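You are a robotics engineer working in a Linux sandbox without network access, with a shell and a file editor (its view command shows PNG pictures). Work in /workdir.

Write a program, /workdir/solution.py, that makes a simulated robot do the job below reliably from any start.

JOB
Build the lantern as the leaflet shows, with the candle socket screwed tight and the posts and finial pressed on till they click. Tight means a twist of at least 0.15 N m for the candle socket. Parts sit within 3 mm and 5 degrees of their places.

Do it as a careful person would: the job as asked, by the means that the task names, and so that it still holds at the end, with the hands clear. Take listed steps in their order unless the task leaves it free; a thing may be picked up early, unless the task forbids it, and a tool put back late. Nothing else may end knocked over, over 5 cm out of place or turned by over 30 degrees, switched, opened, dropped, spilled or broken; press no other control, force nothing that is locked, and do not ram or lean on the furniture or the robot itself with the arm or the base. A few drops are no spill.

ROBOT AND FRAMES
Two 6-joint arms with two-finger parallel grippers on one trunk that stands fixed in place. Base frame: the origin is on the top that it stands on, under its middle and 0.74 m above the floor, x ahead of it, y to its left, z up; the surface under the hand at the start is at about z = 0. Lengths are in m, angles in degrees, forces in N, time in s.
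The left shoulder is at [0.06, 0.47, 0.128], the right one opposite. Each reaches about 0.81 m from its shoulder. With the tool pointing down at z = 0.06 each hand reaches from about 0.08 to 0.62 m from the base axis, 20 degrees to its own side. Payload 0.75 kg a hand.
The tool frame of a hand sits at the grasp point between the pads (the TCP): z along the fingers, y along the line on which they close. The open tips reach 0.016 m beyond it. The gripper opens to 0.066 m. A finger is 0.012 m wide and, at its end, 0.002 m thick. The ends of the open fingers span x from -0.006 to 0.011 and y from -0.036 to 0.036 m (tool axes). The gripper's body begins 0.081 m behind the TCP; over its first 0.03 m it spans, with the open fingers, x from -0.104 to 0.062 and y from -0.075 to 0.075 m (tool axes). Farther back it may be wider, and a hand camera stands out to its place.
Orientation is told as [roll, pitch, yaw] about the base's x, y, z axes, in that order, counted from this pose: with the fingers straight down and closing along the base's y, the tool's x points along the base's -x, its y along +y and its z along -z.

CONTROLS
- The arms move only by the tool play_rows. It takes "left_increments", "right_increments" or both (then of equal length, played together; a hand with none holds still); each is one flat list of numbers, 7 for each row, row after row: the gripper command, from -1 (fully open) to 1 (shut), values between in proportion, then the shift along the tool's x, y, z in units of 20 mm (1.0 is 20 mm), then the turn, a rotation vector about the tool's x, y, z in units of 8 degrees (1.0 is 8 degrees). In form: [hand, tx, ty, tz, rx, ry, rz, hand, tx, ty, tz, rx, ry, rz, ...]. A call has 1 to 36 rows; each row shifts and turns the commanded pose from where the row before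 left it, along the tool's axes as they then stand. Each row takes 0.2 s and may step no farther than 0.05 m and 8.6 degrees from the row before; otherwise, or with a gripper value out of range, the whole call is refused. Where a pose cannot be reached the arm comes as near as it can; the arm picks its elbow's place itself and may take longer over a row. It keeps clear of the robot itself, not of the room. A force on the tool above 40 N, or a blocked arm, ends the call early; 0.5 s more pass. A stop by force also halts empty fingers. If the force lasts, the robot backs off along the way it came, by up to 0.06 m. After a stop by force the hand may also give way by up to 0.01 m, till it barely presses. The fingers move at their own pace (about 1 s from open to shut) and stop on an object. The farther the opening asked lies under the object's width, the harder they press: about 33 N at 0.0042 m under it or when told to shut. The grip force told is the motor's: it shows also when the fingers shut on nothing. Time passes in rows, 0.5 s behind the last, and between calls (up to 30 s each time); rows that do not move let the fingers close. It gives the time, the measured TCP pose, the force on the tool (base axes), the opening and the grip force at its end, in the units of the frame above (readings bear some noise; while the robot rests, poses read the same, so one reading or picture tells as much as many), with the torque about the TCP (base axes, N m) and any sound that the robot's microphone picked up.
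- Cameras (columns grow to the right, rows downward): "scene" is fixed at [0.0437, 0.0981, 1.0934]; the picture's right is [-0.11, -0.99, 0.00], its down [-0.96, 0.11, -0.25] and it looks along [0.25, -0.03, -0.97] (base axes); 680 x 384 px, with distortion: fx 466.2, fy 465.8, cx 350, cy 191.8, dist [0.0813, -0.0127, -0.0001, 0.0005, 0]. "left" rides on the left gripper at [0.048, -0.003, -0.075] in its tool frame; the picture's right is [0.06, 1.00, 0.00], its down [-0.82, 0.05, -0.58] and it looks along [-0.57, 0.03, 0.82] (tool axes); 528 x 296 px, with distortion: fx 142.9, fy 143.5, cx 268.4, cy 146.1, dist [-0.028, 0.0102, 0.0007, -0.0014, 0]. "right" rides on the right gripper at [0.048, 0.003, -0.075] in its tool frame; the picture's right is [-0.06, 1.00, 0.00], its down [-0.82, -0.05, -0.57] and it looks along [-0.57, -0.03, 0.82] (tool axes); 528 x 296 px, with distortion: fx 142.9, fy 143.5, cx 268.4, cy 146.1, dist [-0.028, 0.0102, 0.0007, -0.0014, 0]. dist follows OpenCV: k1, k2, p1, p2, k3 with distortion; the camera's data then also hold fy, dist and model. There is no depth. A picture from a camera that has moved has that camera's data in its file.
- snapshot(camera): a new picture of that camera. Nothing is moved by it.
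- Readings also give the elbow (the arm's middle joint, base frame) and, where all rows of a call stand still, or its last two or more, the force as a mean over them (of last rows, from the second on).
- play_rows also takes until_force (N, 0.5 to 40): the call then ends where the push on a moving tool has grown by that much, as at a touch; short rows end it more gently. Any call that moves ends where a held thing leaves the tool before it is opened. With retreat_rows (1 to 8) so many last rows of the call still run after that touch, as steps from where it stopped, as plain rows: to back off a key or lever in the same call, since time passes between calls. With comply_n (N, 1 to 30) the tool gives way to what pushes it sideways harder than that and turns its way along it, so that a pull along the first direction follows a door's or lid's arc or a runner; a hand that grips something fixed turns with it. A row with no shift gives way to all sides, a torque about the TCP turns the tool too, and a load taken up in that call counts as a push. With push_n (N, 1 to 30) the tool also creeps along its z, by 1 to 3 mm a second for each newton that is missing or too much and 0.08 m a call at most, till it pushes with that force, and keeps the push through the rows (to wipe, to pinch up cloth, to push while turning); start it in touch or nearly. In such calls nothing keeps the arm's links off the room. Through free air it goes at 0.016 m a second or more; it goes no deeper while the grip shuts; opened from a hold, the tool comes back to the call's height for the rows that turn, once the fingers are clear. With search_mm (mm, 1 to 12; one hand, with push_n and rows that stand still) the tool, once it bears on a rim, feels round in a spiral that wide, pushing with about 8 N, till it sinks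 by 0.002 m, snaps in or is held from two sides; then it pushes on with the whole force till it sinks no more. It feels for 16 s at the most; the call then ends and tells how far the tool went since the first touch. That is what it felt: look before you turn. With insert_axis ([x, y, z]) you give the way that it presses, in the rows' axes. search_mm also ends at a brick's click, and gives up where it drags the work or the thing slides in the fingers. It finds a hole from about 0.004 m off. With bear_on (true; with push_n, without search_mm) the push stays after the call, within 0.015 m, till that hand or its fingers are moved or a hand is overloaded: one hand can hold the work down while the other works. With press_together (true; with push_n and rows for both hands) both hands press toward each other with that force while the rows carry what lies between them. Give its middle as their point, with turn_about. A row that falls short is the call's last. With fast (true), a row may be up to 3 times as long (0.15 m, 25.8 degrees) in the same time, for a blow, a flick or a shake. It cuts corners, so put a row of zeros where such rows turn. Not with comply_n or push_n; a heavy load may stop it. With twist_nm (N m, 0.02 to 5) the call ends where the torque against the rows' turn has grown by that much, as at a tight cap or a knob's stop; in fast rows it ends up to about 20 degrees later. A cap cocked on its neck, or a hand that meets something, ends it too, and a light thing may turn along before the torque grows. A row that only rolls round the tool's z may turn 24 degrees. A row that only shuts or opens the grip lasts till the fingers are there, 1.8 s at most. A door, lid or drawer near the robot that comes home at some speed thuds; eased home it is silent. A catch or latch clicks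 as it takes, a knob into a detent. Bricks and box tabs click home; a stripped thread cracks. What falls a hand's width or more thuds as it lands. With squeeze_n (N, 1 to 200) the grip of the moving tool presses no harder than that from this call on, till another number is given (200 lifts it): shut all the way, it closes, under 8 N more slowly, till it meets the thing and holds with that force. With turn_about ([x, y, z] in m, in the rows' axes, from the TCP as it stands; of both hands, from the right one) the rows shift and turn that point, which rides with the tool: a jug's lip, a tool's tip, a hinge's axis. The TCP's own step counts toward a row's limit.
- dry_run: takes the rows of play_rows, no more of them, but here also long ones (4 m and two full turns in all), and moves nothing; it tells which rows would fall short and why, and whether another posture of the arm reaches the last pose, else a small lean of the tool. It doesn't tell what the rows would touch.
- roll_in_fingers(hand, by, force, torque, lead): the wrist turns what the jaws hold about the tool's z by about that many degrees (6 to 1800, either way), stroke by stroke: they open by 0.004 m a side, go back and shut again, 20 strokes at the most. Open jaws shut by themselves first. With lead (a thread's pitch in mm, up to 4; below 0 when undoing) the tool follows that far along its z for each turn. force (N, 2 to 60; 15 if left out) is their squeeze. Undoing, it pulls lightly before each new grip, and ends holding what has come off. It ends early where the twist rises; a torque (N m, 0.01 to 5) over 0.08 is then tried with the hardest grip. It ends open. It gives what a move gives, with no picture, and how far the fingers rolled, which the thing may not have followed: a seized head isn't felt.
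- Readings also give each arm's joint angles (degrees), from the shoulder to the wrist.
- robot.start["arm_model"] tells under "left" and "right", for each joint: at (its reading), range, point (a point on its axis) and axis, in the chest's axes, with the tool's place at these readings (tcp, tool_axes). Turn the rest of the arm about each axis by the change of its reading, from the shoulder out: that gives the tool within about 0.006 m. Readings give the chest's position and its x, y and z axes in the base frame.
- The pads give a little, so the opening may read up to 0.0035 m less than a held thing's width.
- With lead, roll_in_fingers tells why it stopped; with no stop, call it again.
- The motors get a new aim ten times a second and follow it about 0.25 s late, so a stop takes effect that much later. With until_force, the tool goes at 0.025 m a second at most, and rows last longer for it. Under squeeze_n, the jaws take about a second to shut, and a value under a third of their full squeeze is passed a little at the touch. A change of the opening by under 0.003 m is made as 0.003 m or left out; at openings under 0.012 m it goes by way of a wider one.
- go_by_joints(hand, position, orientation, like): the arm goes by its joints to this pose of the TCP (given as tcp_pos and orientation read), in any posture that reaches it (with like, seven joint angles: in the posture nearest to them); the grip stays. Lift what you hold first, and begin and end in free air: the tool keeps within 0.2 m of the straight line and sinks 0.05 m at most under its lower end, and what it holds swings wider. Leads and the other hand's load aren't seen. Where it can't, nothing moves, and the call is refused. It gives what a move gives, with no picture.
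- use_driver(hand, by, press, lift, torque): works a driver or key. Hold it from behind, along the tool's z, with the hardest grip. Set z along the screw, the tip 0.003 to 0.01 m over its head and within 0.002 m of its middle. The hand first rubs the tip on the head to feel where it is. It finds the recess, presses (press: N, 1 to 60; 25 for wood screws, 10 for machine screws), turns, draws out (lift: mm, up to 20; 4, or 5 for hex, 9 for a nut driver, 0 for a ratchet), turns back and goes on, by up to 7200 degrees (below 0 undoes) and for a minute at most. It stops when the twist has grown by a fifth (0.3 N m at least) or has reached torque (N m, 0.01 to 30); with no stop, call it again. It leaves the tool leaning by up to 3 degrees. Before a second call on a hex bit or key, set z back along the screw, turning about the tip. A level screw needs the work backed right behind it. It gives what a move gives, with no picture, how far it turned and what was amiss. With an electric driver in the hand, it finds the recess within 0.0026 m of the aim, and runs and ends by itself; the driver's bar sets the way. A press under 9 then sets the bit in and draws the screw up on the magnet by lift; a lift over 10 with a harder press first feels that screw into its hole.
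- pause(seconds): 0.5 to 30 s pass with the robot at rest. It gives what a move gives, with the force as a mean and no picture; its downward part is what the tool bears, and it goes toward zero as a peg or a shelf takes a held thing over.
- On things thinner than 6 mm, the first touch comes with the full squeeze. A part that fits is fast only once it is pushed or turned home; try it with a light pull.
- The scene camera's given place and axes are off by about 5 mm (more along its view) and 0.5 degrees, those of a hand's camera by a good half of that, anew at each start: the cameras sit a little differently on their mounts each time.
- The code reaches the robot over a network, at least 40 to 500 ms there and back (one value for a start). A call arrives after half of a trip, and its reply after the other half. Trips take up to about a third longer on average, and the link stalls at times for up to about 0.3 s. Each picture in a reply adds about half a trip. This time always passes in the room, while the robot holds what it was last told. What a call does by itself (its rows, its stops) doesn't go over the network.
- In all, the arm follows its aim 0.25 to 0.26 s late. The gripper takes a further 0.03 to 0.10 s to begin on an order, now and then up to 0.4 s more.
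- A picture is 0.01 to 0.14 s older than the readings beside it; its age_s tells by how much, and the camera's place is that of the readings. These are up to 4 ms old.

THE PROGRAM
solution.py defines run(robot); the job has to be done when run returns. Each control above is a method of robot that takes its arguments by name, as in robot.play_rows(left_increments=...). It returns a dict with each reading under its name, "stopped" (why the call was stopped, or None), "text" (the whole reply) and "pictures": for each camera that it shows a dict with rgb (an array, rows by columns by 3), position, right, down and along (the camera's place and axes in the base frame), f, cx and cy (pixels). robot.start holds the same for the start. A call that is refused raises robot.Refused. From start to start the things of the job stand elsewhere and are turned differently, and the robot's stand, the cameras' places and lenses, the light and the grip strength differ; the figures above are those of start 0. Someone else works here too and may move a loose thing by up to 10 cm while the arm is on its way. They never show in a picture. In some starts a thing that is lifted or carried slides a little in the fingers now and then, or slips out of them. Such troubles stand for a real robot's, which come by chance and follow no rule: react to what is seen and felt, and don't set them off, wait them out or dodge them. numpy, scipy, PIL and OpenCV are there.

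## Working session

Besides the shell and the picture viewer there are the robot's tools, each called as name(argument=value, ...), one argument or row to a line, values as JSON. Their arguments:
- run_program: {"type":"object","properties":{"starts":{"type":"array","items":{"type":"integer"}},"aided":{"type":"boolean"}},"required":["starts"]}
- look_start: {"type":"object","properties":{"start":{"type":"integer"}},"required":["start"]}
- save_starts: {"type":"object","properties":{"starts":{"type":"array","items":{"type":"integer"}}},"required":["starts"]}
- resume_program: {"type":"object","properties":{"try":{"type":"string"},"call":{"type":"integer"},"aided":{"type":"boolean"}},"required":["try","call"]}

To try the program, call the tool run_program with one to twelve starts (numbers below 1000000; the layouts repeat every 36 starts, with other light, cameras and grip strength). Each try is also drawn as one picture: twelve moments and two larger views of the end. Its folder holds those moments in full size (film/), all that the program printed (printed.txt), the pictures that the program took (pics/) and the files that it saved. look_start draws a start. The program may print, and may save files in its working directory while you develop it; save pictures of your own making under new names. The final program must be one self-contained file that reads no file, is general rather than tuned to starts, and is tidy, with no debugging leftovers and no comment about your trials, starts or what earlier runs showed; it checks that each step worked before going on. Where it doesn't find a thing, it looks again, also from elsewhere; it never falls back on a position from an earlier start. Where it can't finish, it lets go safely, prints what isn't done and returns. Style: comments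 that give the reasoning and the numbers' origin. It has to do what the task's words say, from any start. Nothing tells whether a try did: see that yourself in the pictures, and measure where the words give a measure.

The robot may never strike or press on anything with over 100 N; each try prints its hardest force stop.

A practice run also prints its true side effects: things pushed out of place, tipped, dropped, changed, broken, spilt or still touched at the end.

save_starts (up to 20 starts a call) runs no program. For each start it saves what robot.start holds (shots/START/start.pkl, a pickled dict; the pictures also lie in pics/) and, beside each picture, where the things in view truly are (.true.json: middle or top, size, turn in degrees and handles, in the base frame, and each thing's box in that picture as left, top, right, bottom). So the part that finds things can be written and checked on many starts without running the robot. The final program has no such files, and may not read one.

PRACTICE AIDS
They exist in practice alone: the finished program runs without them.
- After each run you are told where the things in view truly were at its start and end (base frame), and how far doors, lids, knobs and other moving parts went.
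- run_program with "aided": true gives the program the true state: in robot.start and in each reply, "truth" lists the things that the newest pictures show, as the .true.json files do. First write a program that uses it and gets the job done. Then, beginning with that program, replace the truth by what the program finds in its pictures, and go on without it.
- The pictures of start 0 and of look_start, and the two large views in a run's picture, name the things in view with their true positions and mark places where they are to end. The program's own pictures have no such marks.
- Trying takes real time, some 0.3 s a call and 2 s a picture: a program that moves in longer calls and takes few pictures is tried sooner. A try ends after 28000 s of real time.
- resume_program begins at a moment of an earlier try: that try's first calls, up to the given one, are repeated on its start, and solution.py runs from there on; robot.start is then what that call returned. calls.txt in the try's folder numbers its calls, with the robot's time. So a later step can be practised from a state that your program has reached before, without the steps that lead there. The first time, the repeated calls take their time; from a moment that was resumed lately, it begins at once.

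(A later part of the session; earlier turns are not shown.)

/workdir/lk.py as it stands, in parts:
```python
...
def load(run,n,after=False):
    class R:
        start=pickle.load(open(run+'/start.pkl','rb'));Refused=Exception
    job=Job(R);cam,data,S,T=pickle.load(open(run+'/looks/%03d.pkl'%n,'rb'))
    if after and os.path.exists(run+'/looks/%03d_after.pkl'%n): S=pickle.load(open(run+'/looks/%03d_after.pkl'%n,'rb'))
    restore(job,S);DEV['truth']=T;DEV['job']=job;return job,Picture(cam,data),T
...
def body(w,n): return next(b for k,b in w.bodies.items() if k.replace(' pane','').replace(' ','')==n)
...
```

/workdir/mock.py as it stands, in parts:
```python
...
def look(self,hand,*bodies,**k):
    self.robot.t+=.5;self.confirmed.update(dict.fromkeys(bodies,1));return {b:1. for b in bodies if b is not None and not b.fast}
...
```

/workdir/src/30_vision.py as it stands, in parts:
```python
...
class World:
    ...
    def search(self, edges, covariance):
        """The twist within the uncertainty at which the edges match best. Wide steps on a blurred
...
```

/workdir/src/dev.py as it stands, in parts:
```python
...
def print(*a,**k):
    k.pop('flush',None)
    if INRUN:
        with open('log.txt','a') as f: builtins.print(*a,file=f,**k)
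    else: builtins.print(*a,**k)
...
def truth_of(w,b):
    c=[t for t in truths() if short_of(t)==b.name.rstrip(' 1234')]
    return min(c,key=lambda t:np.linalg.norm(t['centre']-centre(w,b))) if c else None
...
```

```bash
cd /workdir; sed -n 262,320p runs/023_start7/log.txt | cut -c1-200; awk '/^#204 /,/^#205 /' runs/023_start7/texts.txt | cut -c1-200
```

```text
     err [0.1 0.2 0.5]mm [0.0 0.2 -0.3]d
   short 0.5
  look58 l post4:0.85(0.2 0.1d)E[-3.8 2.6 -0.2]
  #179 t476 l r3 {'squeeze_n': 200} F[ 2 -1  4] w22.0  
  #180 t478 l r5  F[ 1  0 -5] w22.0  
     err [-0.2 0.4 -1.7]mm [-0.1 -0.0 -0.2]d
SET post 4 on base lean 0
  #182 t485 l r29  F[ 0 -1  3] w22.0  
     err [2.1 1.5 -4.9]mm [1.0 -0.9 0.1]d
  #183 t488 r r10  F[ -5 -10  -1] w66.1  
  look60 r base:0.66(0.1 0.0d)E[-1.1 0.8 -0.3] post4:0.58(9.8 4.0d)E[-2.7 4.1 2.1]
  look61 l base:0.96(0.3 0.1d)E[-1.4 1.0 -0.3] post4:0.87(0.6 0.2d)E[-1.8 3.8 2.0]
  #186 t491 l r6  F[-2 -2  3] w22.0  
  look62 r base:0.64(0.2 0.1d)E[-1.3 1.2 -0.3] post4:0.63(0.3 0.0d)E[-3.0 3.7 1.1]
  look63 l base:0.84(0.1 0.1d)E[-1.3 1.3 -0.3] post4:0.87(0.2 0.1d)E[-2.3 3.8 1.1]
  #189 t494 l r5  F[ 0 -1  2] w22.0  
  #190 t496 l r5  F[2 0 1] w22.0  
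  #191 t498 l r5  F[ 2 -1  1] w22.0  
  #192 t500 l r5  F[1 0 2] w22.0  
  #193 t502 l r9 {'until_force': 10} F[ 0  3 -2] w22.0 row 5 (left hand): force on tool changed by as much as was asked 
     err [-0.9 0.1 17.0]mm [0.1 0.1 0.0]d
  #194 t504 l r6  F[-1 -2 24] w22.0  
     err [1.6 -6.4 12.0]mm [-2.1 -0.2 0.1]d
   short 17.0
  #195 t505 l r4  F[-1 -1 -5] w22.0  
     err [-0.4 0.0 -0.0]mm [0.0 0.2 -0.0]d
  #196 t507 l r5  F[ 2 -2  3] w22.0  
     err [0.5 -1.1 0.1]mm [-0.1 0.1 0.1]d
  look64 r base:0.66(0.1 0.2d)E[-1.4 1.2 -0.3] post4:0.59(2.3 1.3d)E[0.3 -0.9 0.3]
  look65 l base:0.89(0.1 0.1d)E[-1.3 1.1 -0.3] post4:0.86(0.3 0.3d)E[0.7 -1.1 0.2]
  #199 t510 l r5  F[2 0 2] w22.0  
  look66 r base:0.63(0.1 0.0d)E[-1.2 1.1 -0.3] post4:0.59(0.5 0.2d)E[-0.6 -0.8 0.2]
  look67 l base:0.84(0.1 0.1d)E[-1.3 1.1 -0.3] post4:0.89(0.1 0.2d)E[-0.2 -1.2 0.2]
  #202 t513 l r5  F[ 2 -2  4] w22.0  
  #203 t516 l r9 {'until_force': 10} F[ 2 -1 12] w22.0  
     err [0.4 -0.5 3.6]mm [-0.3 -0.1 0.1]d
  #204 t517 l r4  F[ 0  0 16] w22.0  
     err [0.6 -2.2 7.0]mm [-0.8 -0.2 0.0]d
   short 3.3
  look68 r base:0.62(0.2 0.0d)E[-1.2 1.3 -0.3] post4:0.76(0.8 0.4d)E[0.0 -1.5 0.2]
  look69 l base:0.84(0.2 0.0d)E[-1.3 1.1 -0.3] post4:0.95(0.3 0.3d)E[0.5 -2.0 -0.4]
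   astray 2.6 [2.0 -3.4 0.1]mm [-0.6 -0.4 0.0]d
  #207 t520 l r6  F[ 0  3 20] w22.0  
  #208 t522 l r6  F[ 0  3 21] w22.0  
  #209 t524 l r6  F[ 1  3 27] w22.0  
  #210 t526 l r6  F[ 1  0 28] w22.0  
  #211 t528 l r6  F[ 1 -4 31] w22.0  
  #212 t530 l r6  F[ 2  0 -3] w22.0  
  the post 4 does not click
TROUBLE the post 4 does not click 
  #213 t532 l r6  F[  1  -1 -14] w22.4  
     err [-1.6 2.6 -7.3]mm [1.3 0.5 0.3]d
   TRUE MOVE base [-23.  33.  27.] 0.0
  search base scene k70 False m0.00 err -1 1s
  search base scene k71 False m0.00 err -1 1s
SET post 4 on base lean 6
  #216 t540 l r11  F[-1  0 -1] w22.0  
     err [-4.1 -1.2 -3.2]mm [0.1 0.6 -0.2]d
  #217 t543 r r9  F[ 3  8 -2] w66.1  
#204 play_rows
time: 517.2
left_tcp_pos: [0.0432, 0.1903, 0.1597]
left_orientation: [-2.5, -9.5, -63.0]
left_contact_force: [0.3, 0.2, 15.8]
left_ft_torque: [0.51, -0.1, 0.06]
left_width: 0.022
left_grasp_force: 32.6
left_joint angles: [95.5, -19.4, 0.0, 123.7, -3.2, 66.3, 33.3]
left_elbow: [0.064, 0.513, 0.431]
right_tcp_pos: [0.1436, 0.0337, 0.1529]
right_orientation: [4.6, -39.4, 117.0]
right_contact_force: [0.5, 0.3, -0.9]
right_ft_torque: [0.03, -0.01, -0.01]
right_width: 0.0661
right_grasp_force: 0.0
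right_joint angles: [68.7, 16.5, 0.0, 91.4, 40.1, 54.6, -68.8]
right_elbow: [0.112, -0.3379, 0.3988]
left joints allow a turn about the tool's z of: [200.0, -140.0]
chest position: [0.0001, 0.0, 0.128]
chest axes: [[1.0, 0.0, 0.0], [0.0, 1.0, 0.0001], [0.0, -0.0001, 1.0]]
#207 play_rows
time: 520.4
left_tcp_pos: [0.043, 0.1915, 0.1587]
left_orientation: [-2.5, -9.3, -63.1]
left_contact_force: [-0.5, 2.3, 20.3]
left_mean force: [-0.28, 3.15, 20.28]
left_ft_torque: [0.39, -0.1, 0.06]
left_width: 0.022
left_grasp_force: 32.8
left_joint angles: [95.6, -19.4, 0.0, 123.9, -3.1, 66.4, 33.2]
left_elbow: [0.064, 0.513, 0.431]
right_tcp_pos: [0.1436, 0.0337, 0.1529]
right_orientation: [4.6, -39.4, 117.0]
right_contact_force: [0.2, -0.4, -0.6]
right_mean force: [0.19, 0.19, -0.49]
right_ft_torque: [0.04, -0.04, 0.05]
right_width: 0.0661
right_grasp_force: 0.1
right_joint angles: [68.7, 16.5, 0.0, 91.4, 40.1, 54.6, -68.8]
right_elbow: [0.112, -0.3379, 0.3988]
left joints allow a turn about the tool's z of: [200.0, -140.0]
chest position: [0.0001, 0.0, 0.128]
chest axes: [[1.0, 0.0, 0.0], [0.0, 1.0, 0.0001], [0.0, -0.0001, 1.0]]
#208 play_rows
time: 522.4
left_tcp_pos: [0.0421, 0.1924, 0.1584]
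left_orientation: [-2.3, -9.0, -63.2]
left_contact_force: [0.1, 2.9, 21.3]
left_mean force: [0.32, 3.13, 20.9]
left_ft_torque: [0.08, -0.06, 0.02]
left_width: 0.022
left_grasp_force: 33.5
left_joint angles: [95.7, -19.3, 0.0, 123.8, -3.0, 66.7, 33.2]
left_elbow: [0.064, 0.513, 0.431]
right_tcp_pos: [0.1436, 0.0337, 0.1529]
right_orientation: [4.6, -39.4, 117.0]
right_contact_force: [0.8, 0.5, -0.2]
right_mean force: [-0.05, 0.37, -0.15]
right_ft_torque: [0.04, -0.02, 0.01]
right_width: 0.0661
right_grasp_force: 0.0
right_joint angles: [68.7, 16.5, 0.0, 91.4, 40.1, 54.6, -68.8]
right_elbow: [0.112, -0.3379, 0.3988]
left joints allow a turn about the tool's z of: [200.0, -140.0]
chest position: [0.0001, 0.0, 0.128]
chest axes: [[1.0, 0.0, 0.0], [0.0, 1.0, 0.0001], [0.0, -0.0001, 1.0]]
#209 play_rows
time: 524.4
left_tcp_pos: [0.0418, 0.1931, 0.158]
left_orientation: [-2.2, -8.7, -63.3]
left_contact_force: [0.5, 2.4, 26.5]
left_mean force: [0.88, 2.8, 26.59]
left_ft_torque: [0.19, -0.06, 0.04]
left_width: 0.022
left_grasp_force: 33.6
left_joint angles: [95.8, -19.2, 0.0, 123.8, -3.0, 66.9, 33.2]
left_elbow: [0.0637, 0.5119, 0.431]
right_tcp_pos: [0.1435, 0.0337, 0.1529]
right_orientation: [4.6, -39.4, 117.0]
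right_contact_force: [-0.1, 0.7, -0.1]
right_mean force: [0.27, 0.47, -0.24]
right_ft_torque: [0.04, -0.01, 0.0]
right_width: 0.0661
right_grasp_force: 0.0
right_joint angles: [68.7, 16.5, 0.0, 91.4, 40.1, 54.6, -68.8]
right_elbow: [0.112, -0.3379, 0.3988]
left joints allow a turn about the tool's z of: [200.0, -140.0]
chest position: [0.0001, 0.0, 0.128]
chest axes: [[1.0, 0.0, 0.0], [0.0, 1.0, 0.0002], [0.0, -0.0002, 1.0]]
#210 play_rows
time: 526.4
left_tcp_pos: [0.0414, 0.193, 0.1543]
left_orientation: [-1.7, -8.0, -63.3]
left_contact_force: [1.2, -0.8, 28.4]
left_mean force: [0.98, -0.11, 28.21]
left_ft_torque: [0.18, 0.01, -0.04]
left_width: 0.022
left_grasp_force: 32.6
left_joint angles: [95.8, -18.5, 0.0, 123.8, -3.0, 67.0, 33.3]
left_elbow: [0.0641, 0.5078, 0.4311]
right_tcp_pos: [0.1435, 0.0337, 0.1529]
right_orientation: [4.6, -39.4, 117.0]
right_contact_force: [0.1, 0.2, -0.2]
right_mean force: [0.0, 0.4, 0.13]
right_ft_torque: [0.01, -0.04, 0.01]
right_width: 0.0661
right_grasp_force: 0.2
right_joint angles: [68.7, 16.5, 0.0, 91.4, 40.1, 54.6, -68.8]
right_elbow: [0.112, -0.3379, 0.3988]
left joints allow a turn about the tool's z of: [200.0, -140.0]
chest position: [0.0001, 0.0, 0.128]
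chest axes: [[1.0, 0.0, 0.0], [0.0, 1.0, 0.0002], [0.0, -0.0002, 1.0]]
#211 play_rows
time: 528.4
left_tcp_pos: [0.0408, 0.1939, 0.1469]
left_orientation: [-1.1, -6.8, -63.5]
left_contact_force: [0.5, -4.5, 29.2]
left_mean force: [0.58, -3.51, 30.57]
left_ft_torque: [0.3, 0.09, -0.01]
left_width: 0.022
left_grasp_force: 33.0
left_joint angles: [95.9, -17.3, 0.0, 124.1, -2.9, 66.9, 33.2]
left_elbow: [0.0628, 0.502, 0.4321]
right_tcp_pos: [0.1435, 0.0337, 0.1529]
right_orientation: [4.6, -39.4, 117.0]
right_contact_force: [0.1, 1.0, -0.3]
right_mean force: [0.13, 0.39, -0.06]
right_ft_torque: [0.07, -0.02, 0.02]
right_width: 0.0661
right_grasp_force: 0.1
right_joint angles: [68.7, 16.5, 0.0, 91.4, 40.1, 54.6, -68.7]
right_elbow: [0.112, -0.3379, 0.3988]
left joints allow a turn about the tool's z of: [200.0, -140.0]
chest position: [0.0001, 0.0, 0.128]
chest axes: [[1.0, 0.0, 0.0], [0.0, 1.0, 0.0002], [0.0, -0.0002, 1.0]]
#212 play_rows
time: 530.4
left_tcp_pos: [0.0415, 0.1936, 0.1469]
left_orientation: [-1.0, -6.8, -63.5]
left_contact_force: [2.2, 0.8, -2.4]
left_mean force: [1.76, 0.06, -2.75]
left_ft_torque: [-0.01, 0.08, -0.15]
left_width: 0.022
left_grasp_force: 33.4
left_joint angles: [95.8, -17.2, 0.0, 124.1, -3.0, 67.0, 33.3]
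left_elbow: [0.0628, 0.502, 0.4321]
right_tcp_pos: [0.1435, 0.0337, 0.1529]
right_orientation: [4.6, -39.4, 117.0]
right_contact_force: [0.4, 1.0, -0.1]
right_mean force: [0.12, 0.53, -0.35]
right_ft_torque: [0.06, -0.01, -0.02]
right_width: 0.0661
right_grasp_force: 0.2
right_joint angles: [68.7, 16.5, 0.0, 91.4, 40.1, 54.6, -68.7]
right_elbow: [0.112, -0.3379, 0.3988]
left joints allow a turn about the tool's z of: [200.0, -140.0]
chest position: [0.0001, 0.0, 0.128]
chest axes: [[1.0, 0.0, 0.0], [0.0, 1.0, 0.0], [0.0, 0.0, 1.0]]
#213 play_rows
time: 532.4
left_tcp_pos: [0.0407, 0.1967, 0.1892]
left_orientation: [-0.7, -5.4, -63.0]
left_contact_force: [0.7, -0.7, -14.4]
left_ft_torque: [-0.22, 0.34, 0.06]
left_width: 0.0224
left_grasp_force: 32.3
left_joint angles: [95.8, -18.7, 0.0, 117.0, -2.4, 76.8, 33.1]
left_elbow: [0.0641, 0.51, 0.4311]
right_tcp_pos: [0.1435, 0.0337, 0.153]
right_orientation: [4.6, -39.4, 117.0]
right_contact_force: [0.1, 0.4, -0.5]
right_ft_torque: [0.02, 0.0, 0.03]
right_width: 0.0661
right_grasp_force: 0.1
right_joint angles: [68.7, 16.5, 0.0, 91.4, 40.1, 54.6, -68.7]
right_elbow: [0.112, -0.3379, 0.3988]
left joints allow a turn about the tool's z of: [200.0, -140.0]
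chest position: [0.0001, 0.0, 0.128]
chest axes: [[1.0, 0.0, 0.0], [0.0, 1.0, -0.0001], [0.0, 0.0001, 1.0]]
#216 play_rows
time: 540.0
left_tcp_pos: [0.1411, 0.2433, 0.1937]
left_orientation: [-1.3, -8.1, -63.0]
left_contact_force: [-1.0, 0.2, -1.4]
left_ft_torque: [-0.14, -0.22, -0.06]
left_width: 0.022
left_grasp_force: 33.1
left_joint angles: [70.1, -27.6, 0.0, 123.3, 0.3, 76.2, 6.9]
left_elbow: [0.0311, 0.5508, 0.4219]
right_tcp_pos: [0.1435, 0.0337, 0.153]
right_orientation: [4.6, -39.4, 117.0]
right_contact_force: [-0.6, 0.6, 0.0]
right_ft_torque: [0.0, -0.01, 0.05]
right_width: 0.0661
right_grasp_force: 0.0
right_joint angles: [68.7, 16.5, 0.0, 91.4, 40.1, 54.6, -68.7]
right_elbow: [0.112, -0.3379, 0.3988]
left joints allow a turn about the tool's z of: [180.0, -160.0]
chest position: [0.0001, 0.0, 0.128]
chest axes: [[1.0, 0.0, 0.0], [0.0, 1.0, 0.0], [0.0, 0.0, 1.0]]
#217 play_rows
time: 542.6
left_tcp_pos: [0.141, 0.2435, 0.1934]
left_orientation: [-1.3, -8.0, -63.0]
left_contact_force: [-1.0, 0.1, -1.5]
left_ft_torque: [-0.14, -0.18, -0.05]
left_width: 0.022
left_grasp_force: 33.0
left_joint angles: [70.1, -27.6, 0.0, 123.4, 0.3, 76.2, 6.9]
left_elbow: [0.0311, 0.5508, 0.4219]
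right_tcp_pos: [0.1549, 0.061, 0.1418]
right_orientation: [1.3, -37.7, 87.7]
right_contact_force: [2.9, 7.7, -2.3]
right_ft_torque: [0.03, -0.03, 0.05]
right_width: 0.0661
right_grasp_force: 0.0
right_joint angles: [76.9, 15.5, 0.0, 94.3, 14.2, 34.0, -20.5]
right_elbow: [0.0911, -0.336, 0.4009]
right joints allow a turn about the tool's z of: [190.0, -150.0]
chest position: [0.0001, 0.0, 0.128]
chest axes: [[1.0, 0.0, 0.0], [0.0, 1.0, 0.0], [0.0, 0.0, 1.0]]
#221 play_rows
time: 550.8
left_tcp_pos: [0.256, 0.5406, 0.2977]
left_orientation: [-0.3, -0.5, 20.2]
left_contact_force: [6.5, 1.3, -2.5]
left_ft_torque: [-0.25, -0.05, 0.08]
left_width: 0.0227
left_grasp_force: 33.1
left_joint angles: [-20.1, -27.1, 0.0, 102.6, 0.3, 104.1, 0.1]
left_elbow: [-0.019, 0.4411, 0.4221]
right_tcp_pos: [0.1541, 0.0607, 0.1425]
right_orientation: [1.3, -37.8, 87.8]
right_contact_force: [3.1, 6.3, -1.6]
right_ft_torque: [-0.02, 0.02, 0.0]
right_width: 0.0661
right_grasp_force: 0.1
right_joint angles: [77.1, 15.3, 0.0, 94.5, 14.1, 34.0, -20.4]
right_elbow: [0.091, -0.3371, 0.4021]
left joints allow a turn about the tool's z of: [170.0, -170.0]
chest position: [0.0001, 0.0, 0.128]
chest axes: [[1.0, 0.0, -0.0001], [0.0, 1.0, -0.0002], [0.0001, 0.0002, 1.0]]
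#222 play_rows
time: 552.2
left_tcp_pos: [0.2559, 0.5406, 0.2975]
left_orientation: [-0.3, -0.5, 20.2]
left_contact_force: [6.9, 0.2, -3.8]
left_ft_torque: [-0.27, -0.05, 0.08]
left_width: 0.0227
left_grasp_force: 33.4
left_joint angles: [-20.1, -27.1, 0.0, 102.6, 0.3, 104.1, 0.1]
left_elbow: [-0.019, 0.4411, 0.4221]
right_tcp_pos: [0.133, 0.0822, 0.0868]
right_orientation: [0.0, -28.3, 87.7]
right_contact_force: [-1.1, -12.4, -0.6]
right_ft_torque: [0.09, 0.01, 0.04]
right_width: 0.0661
right_grasp_force: 0.0
right_joint angles: [81.4, 25.7, 0.0, 85.8, 4.5, 40.5, -9.0]
right_elbow: [0.087, -0.2879, 0.3731]
right joints allow a turn about the tool's z of: [180.0, -160.0]
chest position: [0.0001, 0.0, 0.128]
chest axes: [[1.0, 0.0, -0.0001], [0.0, 1.0, -0.0002], [0.0001, 0.0002, 1.0]]
#225 play_rows
time: 560.1
left_tcp_pos: [0.2552, 0.5406, 0.2968]
left_orientation: [-0.3, -0.4, 20.2]
left_contact_force: [5.4, -0.5, -4.5]
left_ft_torque: [-0.27, -0.05, 0.07]
left_width: 0.0227
left_grasp_force: 33.5
left_joint angles: [-20.2, -27.2, 0.0, 102.8, 0.3, 104.0, 0.1]
left_elbow: [-0.019, 0.4411, 0.4221]
right_tcp_pos: [0.2381, -0.5419, 0.3029]
right_orientation: [-1.1, 3.5, -23.7]
right_contact_force: [4.0, -0.7, 3.1]
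right_ft_torque: [0.01, -0.11, 0.06]
right_width: 0.0661
right_grasp_force: 0.1
right_joint angles: [-21.0, -27.3, 0.0, 101.8, -1.0, 109.1, 2.3]
right_elbow: [-0.0189, -0.4399, 0.422]
right joints allow a turn about the tool's z of: [170.0, -170.0]
chest position: [0.0001, 0.0, 0.128]
chest axes: [[1.0, 0.0, -0.0001], [0.0, 1.0, -0.0002], [0.0001, 0.0002, 1.0]]
#228 play_rows
time: 573.3
left_tcp_pos: [0.2546, 0.5405, 0.2964]
left_orientation: [-0.3, -0.4, 20.3]
left_contact_force: [2.8, 0.3, -6.1]
left_ft_torque: [-0.25, -0.11, 0.04]
left_width: 0.0227
left_grasp_force: 33.3
left_joint angles: [-20.3, -27.4, 0.0, 103.0, 0.3, 104.0, 0.0]
left_elbow: [-0.02, 0.4409, 0.422]
right_tcp_pos: [0.0413, 0.1171, 0.1694]
right_orientation: [-2.1, -14.0, 86.4]
right_contact_force: [1.1, -11.6, -1.6]
right_ft_torque: [-0.13, 0.01, -0.09]
right_width: 0.0661
right_grasp_force: 0.1
right_joint angles: [93.1, 41.9, 0.0, 38.2, -3.7, 86.3, 6.7]
right_elbow: [0.047, -0.2261, 0.3108]
right joints allow a turn about the tool's z of: [160.0, -120.0]
chest position: [0.0001, 0.0, 0.128]
chest axes: [[1.0, 0.0, -0.0001], [0.0, 1.0, -0.0002], [0.0001, 0.0002, 1.0]]
#231 play_rows
time: 579.9
left_tcp_pos: [0.2544, 0.5406, 0.2964]
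left_orientation: [-0.3, -0.4, 20.3]
left_contact_force: [2.9, 0.1, -8.0]
left_ft_torque: [-0.28, -0.14, 0.07]
left_width: 0.0227
left_grasp_force: 32.6
left_joint angles: [-20.3, -27.4, 0.0, 103.0, 0.4, 104.0, 0.0]
left_elbow: [-0.0197, 0.44, 0.4219]
right_tcp_pos: [0.0982, -0.0502, 0.1721]
right_orientation: [1.3, -13.1, 117.1]
right_contact_force: [0.0, 6.4, 3.2]
right_ft_torque: [-0.15, -0.06, -0.04]
right_width: 0.0661
right_grasp_force: 0.0
right_joint angles: [80.6, 6.2, 0.0, 94.0, 9.3, 70.3, -39.1]
right_elbow: [0.075, -0.38, 0.4199]
right joints allow a turn about the tool's z of: [210.0, -130.0]
chest position: [0.0001, 0.0, 0.128]
chest axes: [[1.0, 0.0, -0.0001], [0.0, 1.0, -0.0002], [0.0001, 0.0002, 1.0]]
< truncated lines 387-1172 >
....8, 1.2, 102.9, -0.3]
left_elbow: [-0.0219, 0.439, 0.421]
right_tcp_pos: [0.2093, -0.5041, 0.113]
right_orientation: [2.4, -5.4, 146.8]
right_contact_force: [6.0, 1.7, 1.7]
right_ft_torque: [-0.03, 0.04, -0.03]
right_width: 0.0661
right_grasp_force: 0.0
right_joint angles: [-12.4, -32.0, 0.0, 141.9, -0.4, 76.0, -159.3]
right_elbow: [-0.046, -0.447, 0.414]
right joints allow a turn about the tool's z of: [330.0, -10.0]
chest position: [0.0001, 0.0, 0.128]
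chest axes: [[1.0, 0.0, -0.0001], [0.0, 1.0, -0.0002], [0.0001, 0.0002, 1.0]]
#341 play_rows
time: 881.9
left_tcp_pos: [0.2557, 0.5396, 0.2943]
left_orientation: [-1.2, -1.2, 20.2]
left_contact_force: [0.7, 0.4, -8.6]
left_ft_torque: [-0.27, -0.27, -0.04]
left_width: 0.022
left_grasp_force: 33.3
left_joint angles: [-20.7, -27.8, 0.0, 103.8, 1.2, 102.9, -0.3]
left_elbow: [-0.0219, 0.439, 0.421]
right_tcp_pos: [0.4294, -0.3646, 0.1333]
right_orientation: [0.5, -13.9, 27.2]
right_contact_force: [-6.8, -3.1, -0.9]
right_ft_torque: [-0.11, 0.08, 0.1]
right_width: 0.0661
right_grasp_force: 0.1
right_joint angles: [14.1, -0.8, 0.0, 110.5, 4.3, 56.9, -15.2]
right_elbow: [0.114, -0.457, 0.429]
right joints allow a turn about the tool's z of: [190.0, -160.0]
chest position: [0.0001, 0.0, 0.128]
chest axes: [[1.0, 0.0, -0.0001], [0.0, 1.0, -0.0002], [0.0001, 0.0002, 1.0]]
#344 play_rows
time: 894.1
left_tcp_pos: [0.2557, 0.5396, 0.2944]
left_orientation: [-1.2, -1.2, 20.2]
left_contact_force: [0.5, 0.2, -8.2]
left_ft_torque: [-0.24, -0.22, 0.0]
left_width: 0.022
left_grasp_force: 32.9
left_joint angles: [-20.7, -27.8, 0.0, 103.8, 1.2, 102.9, -0.3]
left_elbow: [-0.0219, 0.439, 0.421]
right_tcp_pos: [0.0575, -0.2817, 0.1696]
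right_orientation: [8.9, -7.3, -150.9]
right_contact_force: [1.0, 6.8, 2.1]
right_ft_torque: [0.1, 0.02, -0.09]
right_width: 0.0661
right_grasp_force: 0.1
right_joint angles: [88.9, -23.7, 0.0, 125.5, 1.7, 89.6, -120.9]
right_elbow: [0.0592, -0.5361, 0.427]
right joints allow a turn about the tool's z of: [290.0, -50.0]
chest position: [0.0001, 0.0, 0.128]
chest axes: [[1.0, 0.0, -0.0001], [0.0, 1.0, -0.0002], [0.0001, 0.0002, 1.0]]
#345 play_rows
time: 897.9
left_tcp_pos: [0.2557, 0.5396, 0.2944]
left_orientation: [-1.2, -1.2, 20.2]
left_contact_force: [0.6, -0.4, -7.4]
left_ft_torque: [-0.22, -0.22, -0.01]
left_width: 0.022
left_grasp_force: 32.9
left_joint angles: [-20.7, -27.8, 0.0, 103.8, 1.2, 102.9, -0.3]
left_elbow: [-0.0219, 0.439, 0.421]
right_tcp_pos: [0.0024, -0.3709, 0.1796]
right_orientation: [5.4, -20.5, -80.5]
right_contact_force: [-2.2, 5.9, 2.1]
right_ft_torque: [0.13, 0.05, -0.1]
right_width: 0.0661
right_grasp_force: 0.0
right_joint angles: [118.1, -32.3, 0.0, 131.4, 1.2, 102.0, -162.4]
right_elbow: [0.112, -0.567, 0.413]
right joints allow a turn about the tool's z of: [330.0, -10.0]
chest position: [0.0001, 0.0, 0.128]
chest axes: [[1.0, 0.0, -0.0001], [0.0, 1.0, -0.0002], [0.0001, 0.0002, 1.0]]
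#348 play_rows
time: 909.1
left_tcp_pos: [0.2557, 0.5396, 0.2944]
left_orientation: [-1.2, -1.2, 20.2]
left_contact_force: [0.3, 0.6, -7.6]
left_ft_torque: [-0.25, -0.21, -0.01]
left_width: 0.022
left_grasp_force: 33.1
left_joint angles: [-20.7, -27.8, 0.0, 103.8, 1.2, 102.9, -0.3]
left_elbow: [-0.0219, 0.439, 0.421]
right_tcp_pos: [0.2263, -0.3486, 0.1369]
right_orientation: [5.0, 4.4, 92.2]
right_contact_force: [-0.5, 1.4, 3.5]
right_ft_torque: [-0.08, 0.05, 0.11]
right_width: 0.0661
right_grasp_force: 0.0
right_joint angles: [36.8, -21.8, 0.0, 129.9, -0.8, 78.5, -55.0]
right_elbow: [0.015, -0.504, 0.429]
right joints allow a turn about the tool's z of: [230.0, -120.0]
chest position: [0.0001, 0.0, 0.128]
chest axes: [[1.0, 0.0, -0.0001], [0.0, 1.0, -0.0002], [0.0001, 0.0002, 1.0]]
#349 play_rows
time: 913.7
left_tcp_pos: [0.2557, 0.5396, 0.2944]
left_orientation: [-1.2, -1.2, 20.2]
left_contact_force: [-0.1, 0.5, -8.6]
left_ft_torque: [-0.25, -0.22, 0.0]
left_width: 0.022
left_grasp_force: 32.6
left_joint angles: [-20.7, -27.8, 0.0, 103.8, 1.2, 102.9, -0.3]
left_elbow: [-0.0219, 0.439, 0.421]
right_tcp_pos: [0.3071, -0.4938, 0.111]
right_orientation: [-0.8, 1.0, -2.2]
right_contact_force: [-6.1, 2.8, -1.6]
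right_ft_torque: [-0.03, 0.08, 0.06]
right_width: 0.0661
right_grasp_force: 0.1
right_joint angles: [-4.9, -15.4, 0.0, 129.5, -0.9, 66.9, -2.4]
right_elbow: [0.0379, -0.468, 0.4328]
right joints allow a turn about the tool's z of: [170.0, -170.0]
chest position: [0.0001, 0.0, 0.128]
chest axes: [[1.0, 0.0, -0.0001], [0.0, 1.0, -0.0002], [0.0001, 0.0002, 1.0]]
#352 play_rows
time: 919.6
left_tcp_pos: [0.2556, 0.5396, 0.2944]
left_orientation: [-1.2, -1.2, 20.2]
left_contact_force: [0.7, 0.2, -8.5]
left_ft_torque: [-0.24, -0.21, -0.01]
left_width: 0.022
left_grasp_force: 33.2
left_joint angles: [-20.7, -27.8, 0.0, 103.8, 1.2, 102.9, -0.3]
left_elbow: [-0.0219, 0.439, 0.421]
right_tcp_pos: [0.4121, -0.4964, 0.1308]
right_orientation: [0.0, -13.8, -3.0]
right_contact_force: [-8.4, -0.7, -2.5]
right_ft_torque: [0.05, 0.08, 0.03]
right_width: 0.0661
right_grasp_force: 0.1
right_joint angles: [-4.5, -6.4, 0.0, 117.6, 0.4, 55.1, -1.7]
right_elbow: [0.085, -0.4721, 0.433]
right joints allow a turn about the tool's z of: [170.0, -170.0]
chest position: [0.0001, 0.0, 0.128]
chest axes: [[1.0, 0.0, -0.0001], [0.0, 1.0, -0.0002], [0.0001, 0.0002, 1.0]]
#355 play_rows
time: 929.2
left_tcp_pos: [0.2861, 0.4528, 0.3247]
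left_orientation: [1.0, -35.9, -0.7]
left_contact_force: [2.8, -1.4, -3.8]
left_ft_torque: [-0.32, 0.27, 0.17]
left_width: 0.022
left_grasp_force: 32.5
left_joint angles: [10.0, -45.1, 0.0, 114.7, -6.6, 75.1, 9.2]
left_elbow: [-0.108, 0.5, 0.382]
right_tcp_pos: [0.4136, -0.4961, 0.1318]
right_orientation: [0.0, -14.0, -3.0]
right_contact_force: [-4.9, -0.3, -1.0]
right_ft_torque: [0.04, 0.04, 0.05]
right_width: 0.0661
right_grasp_force: 0.1
right_joint angles: [-4.4, -6.4, 0.0, 117.3, 0.4, 55.1, -1.7]
right_elbow: [0.0862, -0.472, 0.433]
left joints allow a turn about the tool's z of: [180.0, -160.0]
chest position: [0.0001, 0.0, 0.128]
chest axes: [[1.0, 0.0, -0.0001], [0.0, 1.0, -0.0001], [0.0001, 0.0001, 1.0]]
#356 play_rows
time: 931.0
left_tcp_pos: [0.2865, 0.4516, 0.3344]
left_orientation: [3.5, -38.3, -2.6]
left_contact_force: [4.5, -5.4, -2.0]
left_ft_torque: [-0.36, 0.43, 0.22]
left_width: 0.022
left_grasp_force: 33.2
left_joint angles: [13.6, -45.7, 0.0, 114.0, -10.6, 74.8, 11.5]
left_elbow: [-0.1081, 0.5113, 0.3802]
right_tcp_pos: [0.4138, -0.496, 0.1319]
right_orientation: [0.0, -14.1, -2.9]
right_contact_force: [-3.7, -1.5, -0.2]
right_ft_torque: [0.04, 0.06, 0.07]
right_width: 0.0661
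right_grasp_force: 0.0
right_joint angles: [-4.4, -6.3, 0.0, 117.2, 0.4, 55.1, -1.7]
right_elbow: [0.0862, -0.472, 0.433]
left joints allow a turn about the tool's z of: [180.0, -160.0]
chest position: [0.0001, 0.0, 0.128]
chest axes: [[1.0, 0.0, -0.0001], [0.0, 1.0, -0.0001], [0.0001, 0.0001, 1.0]]
#357 play_rows
time: 935.5
left_tcp_pos: [0.2896, 0.4532, 0.2008]
left_orientation: [3.7, -39.6, -2.8]
left_contact_force: [-3.9, -0.5, 3.0]
left_ft_torque: [-0.35, 0.03, 0.04]
left_width: 0.022
left_grasp_force: 33.2
left_joint angles: [13.0, -50.9, 0.0, 142.6, -13.1, 50.4, 16.4]
left_elbow: [-0.13, 0.5139, 0.3639]
right_tcp_pos: [0.4141, -0.4958, 0.1324]
right_orientation: [0.0, -14.1, -2.9]
right_contact_force: [-3.7, -1.4, 0.1]
right_ft_torque: [0.03, 0.01, 0.06]
right_width: 0.0661
right_grasp_force: 0.0
right_joint angles: [-4.3, -6.3, 0.0, 117.2, 0.4, 55.1, -1.6]
right_elbow: [0.0862, -0.472, 0.433]
left joints allow a turn about the tool's z of: [190.0, -160.0]
chest position: [0.0001, 0.0, 0.128]
chest axes: [[1.0, 0.0, 0.0], [0.0, 1.0, 0.0], [0.0, 0.0, 1.0]]
#358 play_rows
time: 945.4
left_tcp_pos: [0.2896, 0.453, 0.1995]
left_orientation: [3.8, -39.4, -2.9]
left_contact_force: [-2.9, -0.7, -0.1]
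left_ft_torque: [-0.43, 0.02, 0.02]
left_width: 0.022
left_grasp_force: 32.4
left_joint angles: [13.0, -50.8, 0.0, 142.7, -13.2, 50.4, 16.4]
left_elbow: [-0.13, 0.5139, 0.3639]
right_tcp_pos: [0.2468, 0.2483, 0.097]
right_orientation: [-0.7, -51.1, 73.5]
right_contact_force: [-4.7, -20.5, -0.6]
right_ft_torque: [-0.13, -0.12, 0.02]
right_width: 0.0661
right_grasp_force: 0.0
right_joint angles: [76.2, 58.7, 0.0, 33.4, -4.6, 37.1, 5.3]
right_elbow: [0.129, -0.1911, 0.2328]
right joints allow a turn about the tool's z of: [170.0, -180.0]
chest position: [0.0001, 0.0, 0.128]
chest axes: [[1.0, 0.0, 0.0], [0.0, 1.0, 0.0], [0.0, 0.0, 1.0]]
#359 play_rows
time: 946.6
left_tcp_pos: [0.2896, 0.4531, 0.1993]
left_orientation: [3.8, -39.4, -2.9]
left_contact_force: [-3.0, 0.4, 0.2]
left_ft_torque: [-0.44, 0.02, 0.0]
left_width: 0.022
left_grasp_force: 33.2
left_joint angles: [13.0, -50.8, 0.0, 142.8, -13.2, 50.4, 16.4]
left_elbow: [-0.13, 0.5139, 0.3639]
right_tcp_pos: [0.2469, 0.2494, 0.0956]
right_orientation: [-0.3, -51.3, 73.1]
right_contact_force: [-3.1, -14.2, 0.7]
right_ft_torque: [-0.18, -0.01, 0.04]
right_width: 0.0661
right_grasp_force: 0.1
right_joint angles: [76.2, 59.1, 0.0, 32.9, -4.5, 36.9, 5.5]
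right_elbow: [0.1289, -0.19, 0.2309]
right joints allow a turn about the tool's z of: [170.0, -180.0]
chest position: [0.0001, 0.0, 0.128]
chest axes: [[1.0, 0.0, 0.0], [0.0, 1.0, 0.0], [0.0, 0.0, 1.0]]
#362 play_rows
time: 950.8
left_tcp_pos: [0.2969, 0.4554, 0.1777]
left_orientation: [3.6, -41.7, -2.7]
left_contact_force: [1.9, 1.3, -3.2]
left_ft_torque: [-0.24, -0.25, -0.2]
left_width: 0.022
left_grasp_force: 32.5
left_joint angles: [11.3, -50.0, 0.0, 147.7, -13.9, 42.2, 16.8]
left_elbow: [-0.128, 0.5081, 0.3662]
right_tcp_pos: [0.2479, 0.2487, 0.0955]
right_orientation: [-0.4, -51.1, 72.9]
right_contact_force: [0.7, -2.2, 0.2]
right_ft_torque: [-0.16, -0.01, 0.03]
right_width: 0.0661
right_grasp_force: 0.1
right_joint angles: [76.1, 59.1, 0.0, 32.8, -4.7, 37.2, 5.7]
right_elbow: [0.1289, -0.19, 0.2309]
left joints allow a turn about the tool's z of: [190.0, -160.0]
chest position: [0.0001, 0.0, 0.128]
chest axes: [[1.0, 0.0, 0.0], [0.0, 1.0, 0.0], [0.0, 0.0, 1.0]]
stopped in row 9 (left hand): the force on the tool changed by as much as was asked; the commanded pose now lies on the row's line, as far along as the tool got
#363 play_rows
time: 952.4
left_tcp_pos: [0.3007, 0.4557, 0.1772]
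left_orientation: [3.7, -43.6, -3.2]
left_contact_force: [0.3, 2.3, 12.7]
left_ft_torque: [-0.47, -0.09, -0.17]
left_width: 0.022
left_grasp_force: 33.1
left_joint angles: [10.6, -50.1, 0.0, 148.6, -13.8, 39.4, 16.1]
left_elbow: [-0.1289, 0.505, 0.366]
right_tcp_pos: [0.2478, 0.2496, 0.0964]
right_orientation: [-0.4, -51.4, 73.0]
right_contact_force: [0.0, -2.9, 0.3]
right_ft_torque: [-0.01, -0.05, 0.03]
right_width: 0.0661
right_grasp_force: 0.2
right_joint angles: [76.1, 59.1, 0.0, 32.7, -4.8, 36.9, 5.7]
right_elbow: [0.1289, -0.19, 0.2309]
left joints allow a turn about the tool's z of: [190.0, -160.0]
chest position: [0.0001, 0.0, 0.128]
chest axes: [[1.0, 0.0, 0.0001], [0.0, 1.0, 0.0002], [-0.0001, -0.0002, 1.0]]
#364 play_rows
time: 954.0
left_tcp_pos: [0.2967, 0.4578, 0.1661]
left_orientation: [4.7, -41.3, -3.7]
left_contact_force: [0.6, 2.9, 3.3]
left_mean force: [0.95, 2.8, 4.34]
left_ft_torque: [0.0, -0.12, -0.09]
left_width: 0.035
left_grasp_force: 0.0
left_joint angles: [10.8, -49.3, 0.0, 149.5, -14.6, 40.2, 16.7]
left_elbow: [-0.125, 0.5051, 0.3691]
right_tcp_pos: [0.2478, 0.2496, 0.0964]
right_orientation: [-0.4, -51.4, 73.0]
right_contact_force: [-0.3, -2.8, 0.2]
right_mean force: [-0.65, -3.12, 0.16]
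right_ft_torque: [0.0, -0.05, 0.08]
right_width: 0.0661
right_grasp_force: 0.0
right_joint angles: [76.1, 59.1, 0.0, 32.7, -4.8, 36.9, 5.7]
right_elbow: [0.1289, -0.19, 0.2309]
left joints allow a turn about the tool's z of: [190.0, -160.0]
chest position: [0.0001, 0.0, 0.128]
chest axes: [[1.0, 0.0, 0.0], [0.0, 1.0, 0.0], [0.0, 0.0, 1.0]]
#365 play_rows
time: 958.2
left_tcp_pos: [0.296, 0.4638, 0.3545]
left_orientation: [5.9, -43.2, -3.6]
left_contact_force: [-2.0, 3.2, -6.4]
left_ft_torque: [-0.06, -0.11, -0.04]
left_width: 0.035
left_grasp_force: 0.0
left_joint angles: [10.3, -46.0, 0.0, 112.4, -11.0, 71.5, 8.4]
left_elbow: [-0.112, 0.501, 0.3792]
right_tcp_pos: [0.2477, 0.2497, 0.0963]
right_orientation: [-0.4, -51.4, 73.0]
right_contact_force: [-0.3, -2.7, -0.3]
right_ft_torque: [-0.03, -0.02, 0.04]
right_width: 0.0661
right_grasp_force: 0.1
right_joint angles: [76.1, 59.2, 0.0, 32.7, -4.8, 36.9, 5.7]
right_elbow: [0.1289, -0.19, 0.2309]
left joints allow a turn about the tool's z of: [180.0, -160.0]
chest position: [0.0001, 0.0, 0.128]
chest axes: [[1.0, 0.0, 0.0], [0.0, 1.0, 0.0], [0.0, 0.0, 1.0]]
#366 play_rows
time: 961.5
left_tcp_pos: [0.2577, 0.542, 0.3043]
left_orientation: [0.7, -4.7, 20.0]
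left_contact_force: [4.1, -0.2, 4.4]
left_ft_torque: [0.04, 0.13, 0.09]
left_width: 0.035
left_grasp_force: 0.1
left_joint angles: [-19.3, -29.1, 0.0, 102.7, -0.8, 101.7, 0.5]
left_elbow: [-0.0279, 0.4391, 0.4191]
right_tcp_pos: [0.2477, 0.2497, 0.0963]
right_orientation: [-0.4, -51.4, 73.0]
right_contact_force: [0.3, -2.2, -0.7]
right_ft_torque: [0.01, -0.03, 0.04]
right_width: 0.0661
right_grasp_force: 0.1
right_joint angles: [76.1, 59.2, 0.0, 32.7, -4.8, 36.9, 5.8]
right_elbow: [0.1289, -0.19, 0.2309]
left joints allow a turn about the tool's z of: [170.0, -170.0]
chest position: [0.0001, 0.0, 0.128]
chest axes: [[1.0, 0.0, 0.0], [0.0, 1.0, 0.0], [0.0, 0.0, 1.0]]
#367 play_rows
time: 970.9
left_tcp_pos: [0.2571, 0.5419, 0.3036]
left_orientation: [0.7, -4.6, 20.0]
left_contact_force: [2.8, -0.7, 2.6]
left_ft_torque: [0.0, 0.07, 0.12]
left_width: 0.035
left_grasp_force: 0.0
left_joint angles: [-19.4, -29.1, 0.0, 102.9, -0.7, 101.7, 0.4]
left_elbow: [-0.029, 0.439, 0.4189]
right_tcp_pos: [0.4093, -0.4688, 0.4639]
right_orientation: [-7.2, -42.5, 10.7]
right_contact_force: [6.2, 1.3, 7.7]
right_ft_torque: [-0.05, -0.13, 0.07]
right_width: 0.0661
right_grasp_force: 0.1
right_joint angles: [0.3, -16.6, 0.0, 70.3, -0.1, 83.3, -7.7]
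right_elbow: [0.031, -0.4702, 0.433]
right joints allow a turn about the tool's z of: [180.0, -160.0]
chest position: [0.0001, 0.0, 0.128]
chest axes: [[1.0, 0.0, 0.0], [0.0, 1.0, 0.0], [0.0, 0.0, 1.0]]
#368 play_rows
time: 975.1
left_tcp_pos: [0.257, 0.542, 0.3034]
left_orientation: [0.7, -4.5, 20.0]
left_contact_force: [2.4, -1.1, 1.3]
left_ft_torque: [0.04, 0.04, 0.11]
left_width: 0.035
left_grasp_force: 0.0
left_joint angles: [-19.4, -29.1, 0.0, 103.0, -0.7, 101.7, 0.4]
left_elbow: [-0.029, 0.439, 0.4189]
right_tcp_pos: [0.2379, -0.5405, 0.3105]
right_orientation: [-1.1, 3.3, -23.5]
right_contact_force: [4.3, -1.7, 4.8]
right_ft_torque: [0.0, 0.1, 0.09]
right_width: 0.0661
right_grasp_force: 0.2
right_joint angles: [-20.5, -27.2, 0.0, 100.2, -1.0, 110.4, 2.6]
right_elbow: [-0.0189, -0.4409, 0.4222]
right joints allow a turn about the tool's z of: [170.0, -170.0]
chest position: [0.0001, 0.0, 0.128]
chest axes: [[1.0, 0.0, 0.0], [0.0, 1.0, 0.0], [0.0, 0.0, 1.0]]
```

```bash
cd /workdir; sed -n 552,600p runs/023_start15/log.txt | cut -c1-220
```

```text
== 9 the red and yellow panes cpu 114
TAKE frame right lean 25 cost 1.5
  #382 t846 r r3  F[-1  0 -6] w46.4  
  #383 t850 r r16  F[-1  0  2] w46.4  
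     err [-0.7 -0.3 -3.4]mm [0.6 0.7 -0.2]d
  look136 r frame:0.76(0.3 0.0d)E[-2.5 -0.7 -0.3]
  #385 t852 r r5  F[-1 -1  2] w46.4  
  #386 t854 r r5  F[2 1 4] w46.4  
  #387 t855 r r5  F[2 1 5] w46.4  
  #388 t857 r r5  F[1 1 3] w46.4  
  #389 t860 r r8 {'until_force': 10} F[1 2 4] w46.4  
     err [-0.3 0.5 0.0]mm [0.2 -0.2 0.0]d
   short 0.0
  look137 r frame:0.77(0.2 0.1d)E[-2.7 -0.7 -0.3]
  #391 t862 r r3 {'squeeze_n': 200} F[0 1 4] w31.3  
  #392 t866 r r14  F[ -1   1 -12] w31.3  
     err [-5.2 -0.7 -13.3]mm [-0.3 1.9 -0.1]d
SET frame on base lean 25
  #394 t872 r r23  F[13 10  8] w31.3  
     err [33.7 -13.1 -2.1]mm [-1.0 -2.2 -3.4]d
  #395 t880 l r32  F[ 0 -1  4] w65.9  
   TRUE MOVE base [-78.  23.  12.] -16.0
  look139 l base:0.19(0.0 0.0d)E[78.5 -25.0 -12.0] frame:0.19(0.0 0.0d)E[-79.7 25.2 20.1]
  look140 r base:0.12(0.0 0.0d)E[78.5 -25.0 -12.0] frame:0.04(0.0 0.0d)E[-79.4 24.7 20.2]
  the base is not where it was
TROUBLE the base is not where it was 
  search base scene k141 False m0.00 err -1 4s
 FIND base
  #399 t892 r r22  F[ 6 -2  4] w31.7  
  #400 t894 l r8  F[-1  6  1] w65.9 row 7 (left hand): force on tool passed its limit at 51 N (readings are from after stop) 
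  a move was cut short: stopped in row 7 (left hand): the force on the tool passed its limit at 51 N (the readings are from after the stop); the commanded pose is now the measured one
TROUBLE a move was cut short: stopped in row 7 (left hand): the force on the tool passed its limit at 51 N (the readings are from after the stop); the commanded pose is now the measured one regrip
   TRUE MOVE base [  5.  -1. -12.] 0.0
  search base scene k142 True m0.28 err 2 4s
SET frame on None lean 25
  #402 t908 r r36 {'until_force': 10} F[0 0 2] w31.3  
  #403 t912 r r24 {'until_force': 10} F[ 2 -1 -7] w31.7 row 18 (right hand): force on tool changed by as much as was asked 
     err [-1.8 21.1 30.2]mm [2.1 1.1 4.0]d
  #404 t914 r r6  F[1 3 7] w31.7  
     err [3.1 21.6 1.9]mm [1.8 0.1 4.1]d
  #405 t916 r r7 {'until_force': 10} F[0 0 0] w32.0 row 4 (right hand): force on tool changed by as much as was asked 
     err [2.7 32.3 17.1]mm [2.6 0.4 5.9]d
  #406 t918 r r8  F[-2  0  4] w32.0 row 7 (right hand): force on tool passed its limit at 48 N (readings are from after stop) 
     err [4.3 34.7 11.8]mm [2.6 -0.2 5.8]d
   short 16.9
  #407 t919 r r3  F[ 3 -1 -3] w46.1  
  #408 t921 r r6  F[-1  0 -7] w46.1  
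     err [-2.7 0.1 0.3]mm [-0.0 0.3 0.3]d
  search frame scene k143 False m0.00 err -1 0s
```

```bash
cd /workdir
export OMP_NUM_THREADS=1 OPENBLAS_NUM_THREADS=1; python3 lk.py 023_15 137,138,139,140 frame,base 0 b && echo ok; sed -n 203,208p runs/023_start7/calls.txt | cut -c1-200
cat > pz.py <<'E'
from lk import *
import re
for run in sorted(_g.glob('runs/02[123]_*')):
    L=open(run+'/log.txt').read().split('\n');out=[];last=None;post=False
    for i,l in enumerate(L):
        m=re.match(r'\s+look(\d+) .* (post\d|finial):',l)
        if m: last=(int(m.group(1)),m.group(2),i)
        if 'astray' in l and last and i-last[2]<=1:
            cam,d,S,T=pickle.load(open(run+'/looks/%03d.pkl'%last[0],'rb'))
            job,pic,T=load(run,last[0],True);t=truth_of(job.world,body(job.world,last[1]))
            z=re.search(r'\[(.*?)\]mm',l).group(1).split()[2]
            nxt=[j for j in range(i,min(i+7,len(L))) if 'snap' in L[j]]
            out.append('%s %.1f/%s/%s'%(last[1][0],t['centre'][2]*1e3 if t else -1,z,nxt[0]-i if nxt else '-'))
    print(run[5:],' | '.join(out))
E
python3 pz.py
```

```text
ok
203 515.6 s play_rows
204 517.2 s play_rows
205 517.5 s snapshot
206 518.2 s snapshot
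207 520.4 s play_rows
208 522.4 s play_rowsTraceback (most recent call last):
  File "/workdir/pz.py", line 3, in <module>
    for run in sorted(_g.glob('runs/02[123]_*')):
                      ^^
NameError: name '_g' is not defined
```

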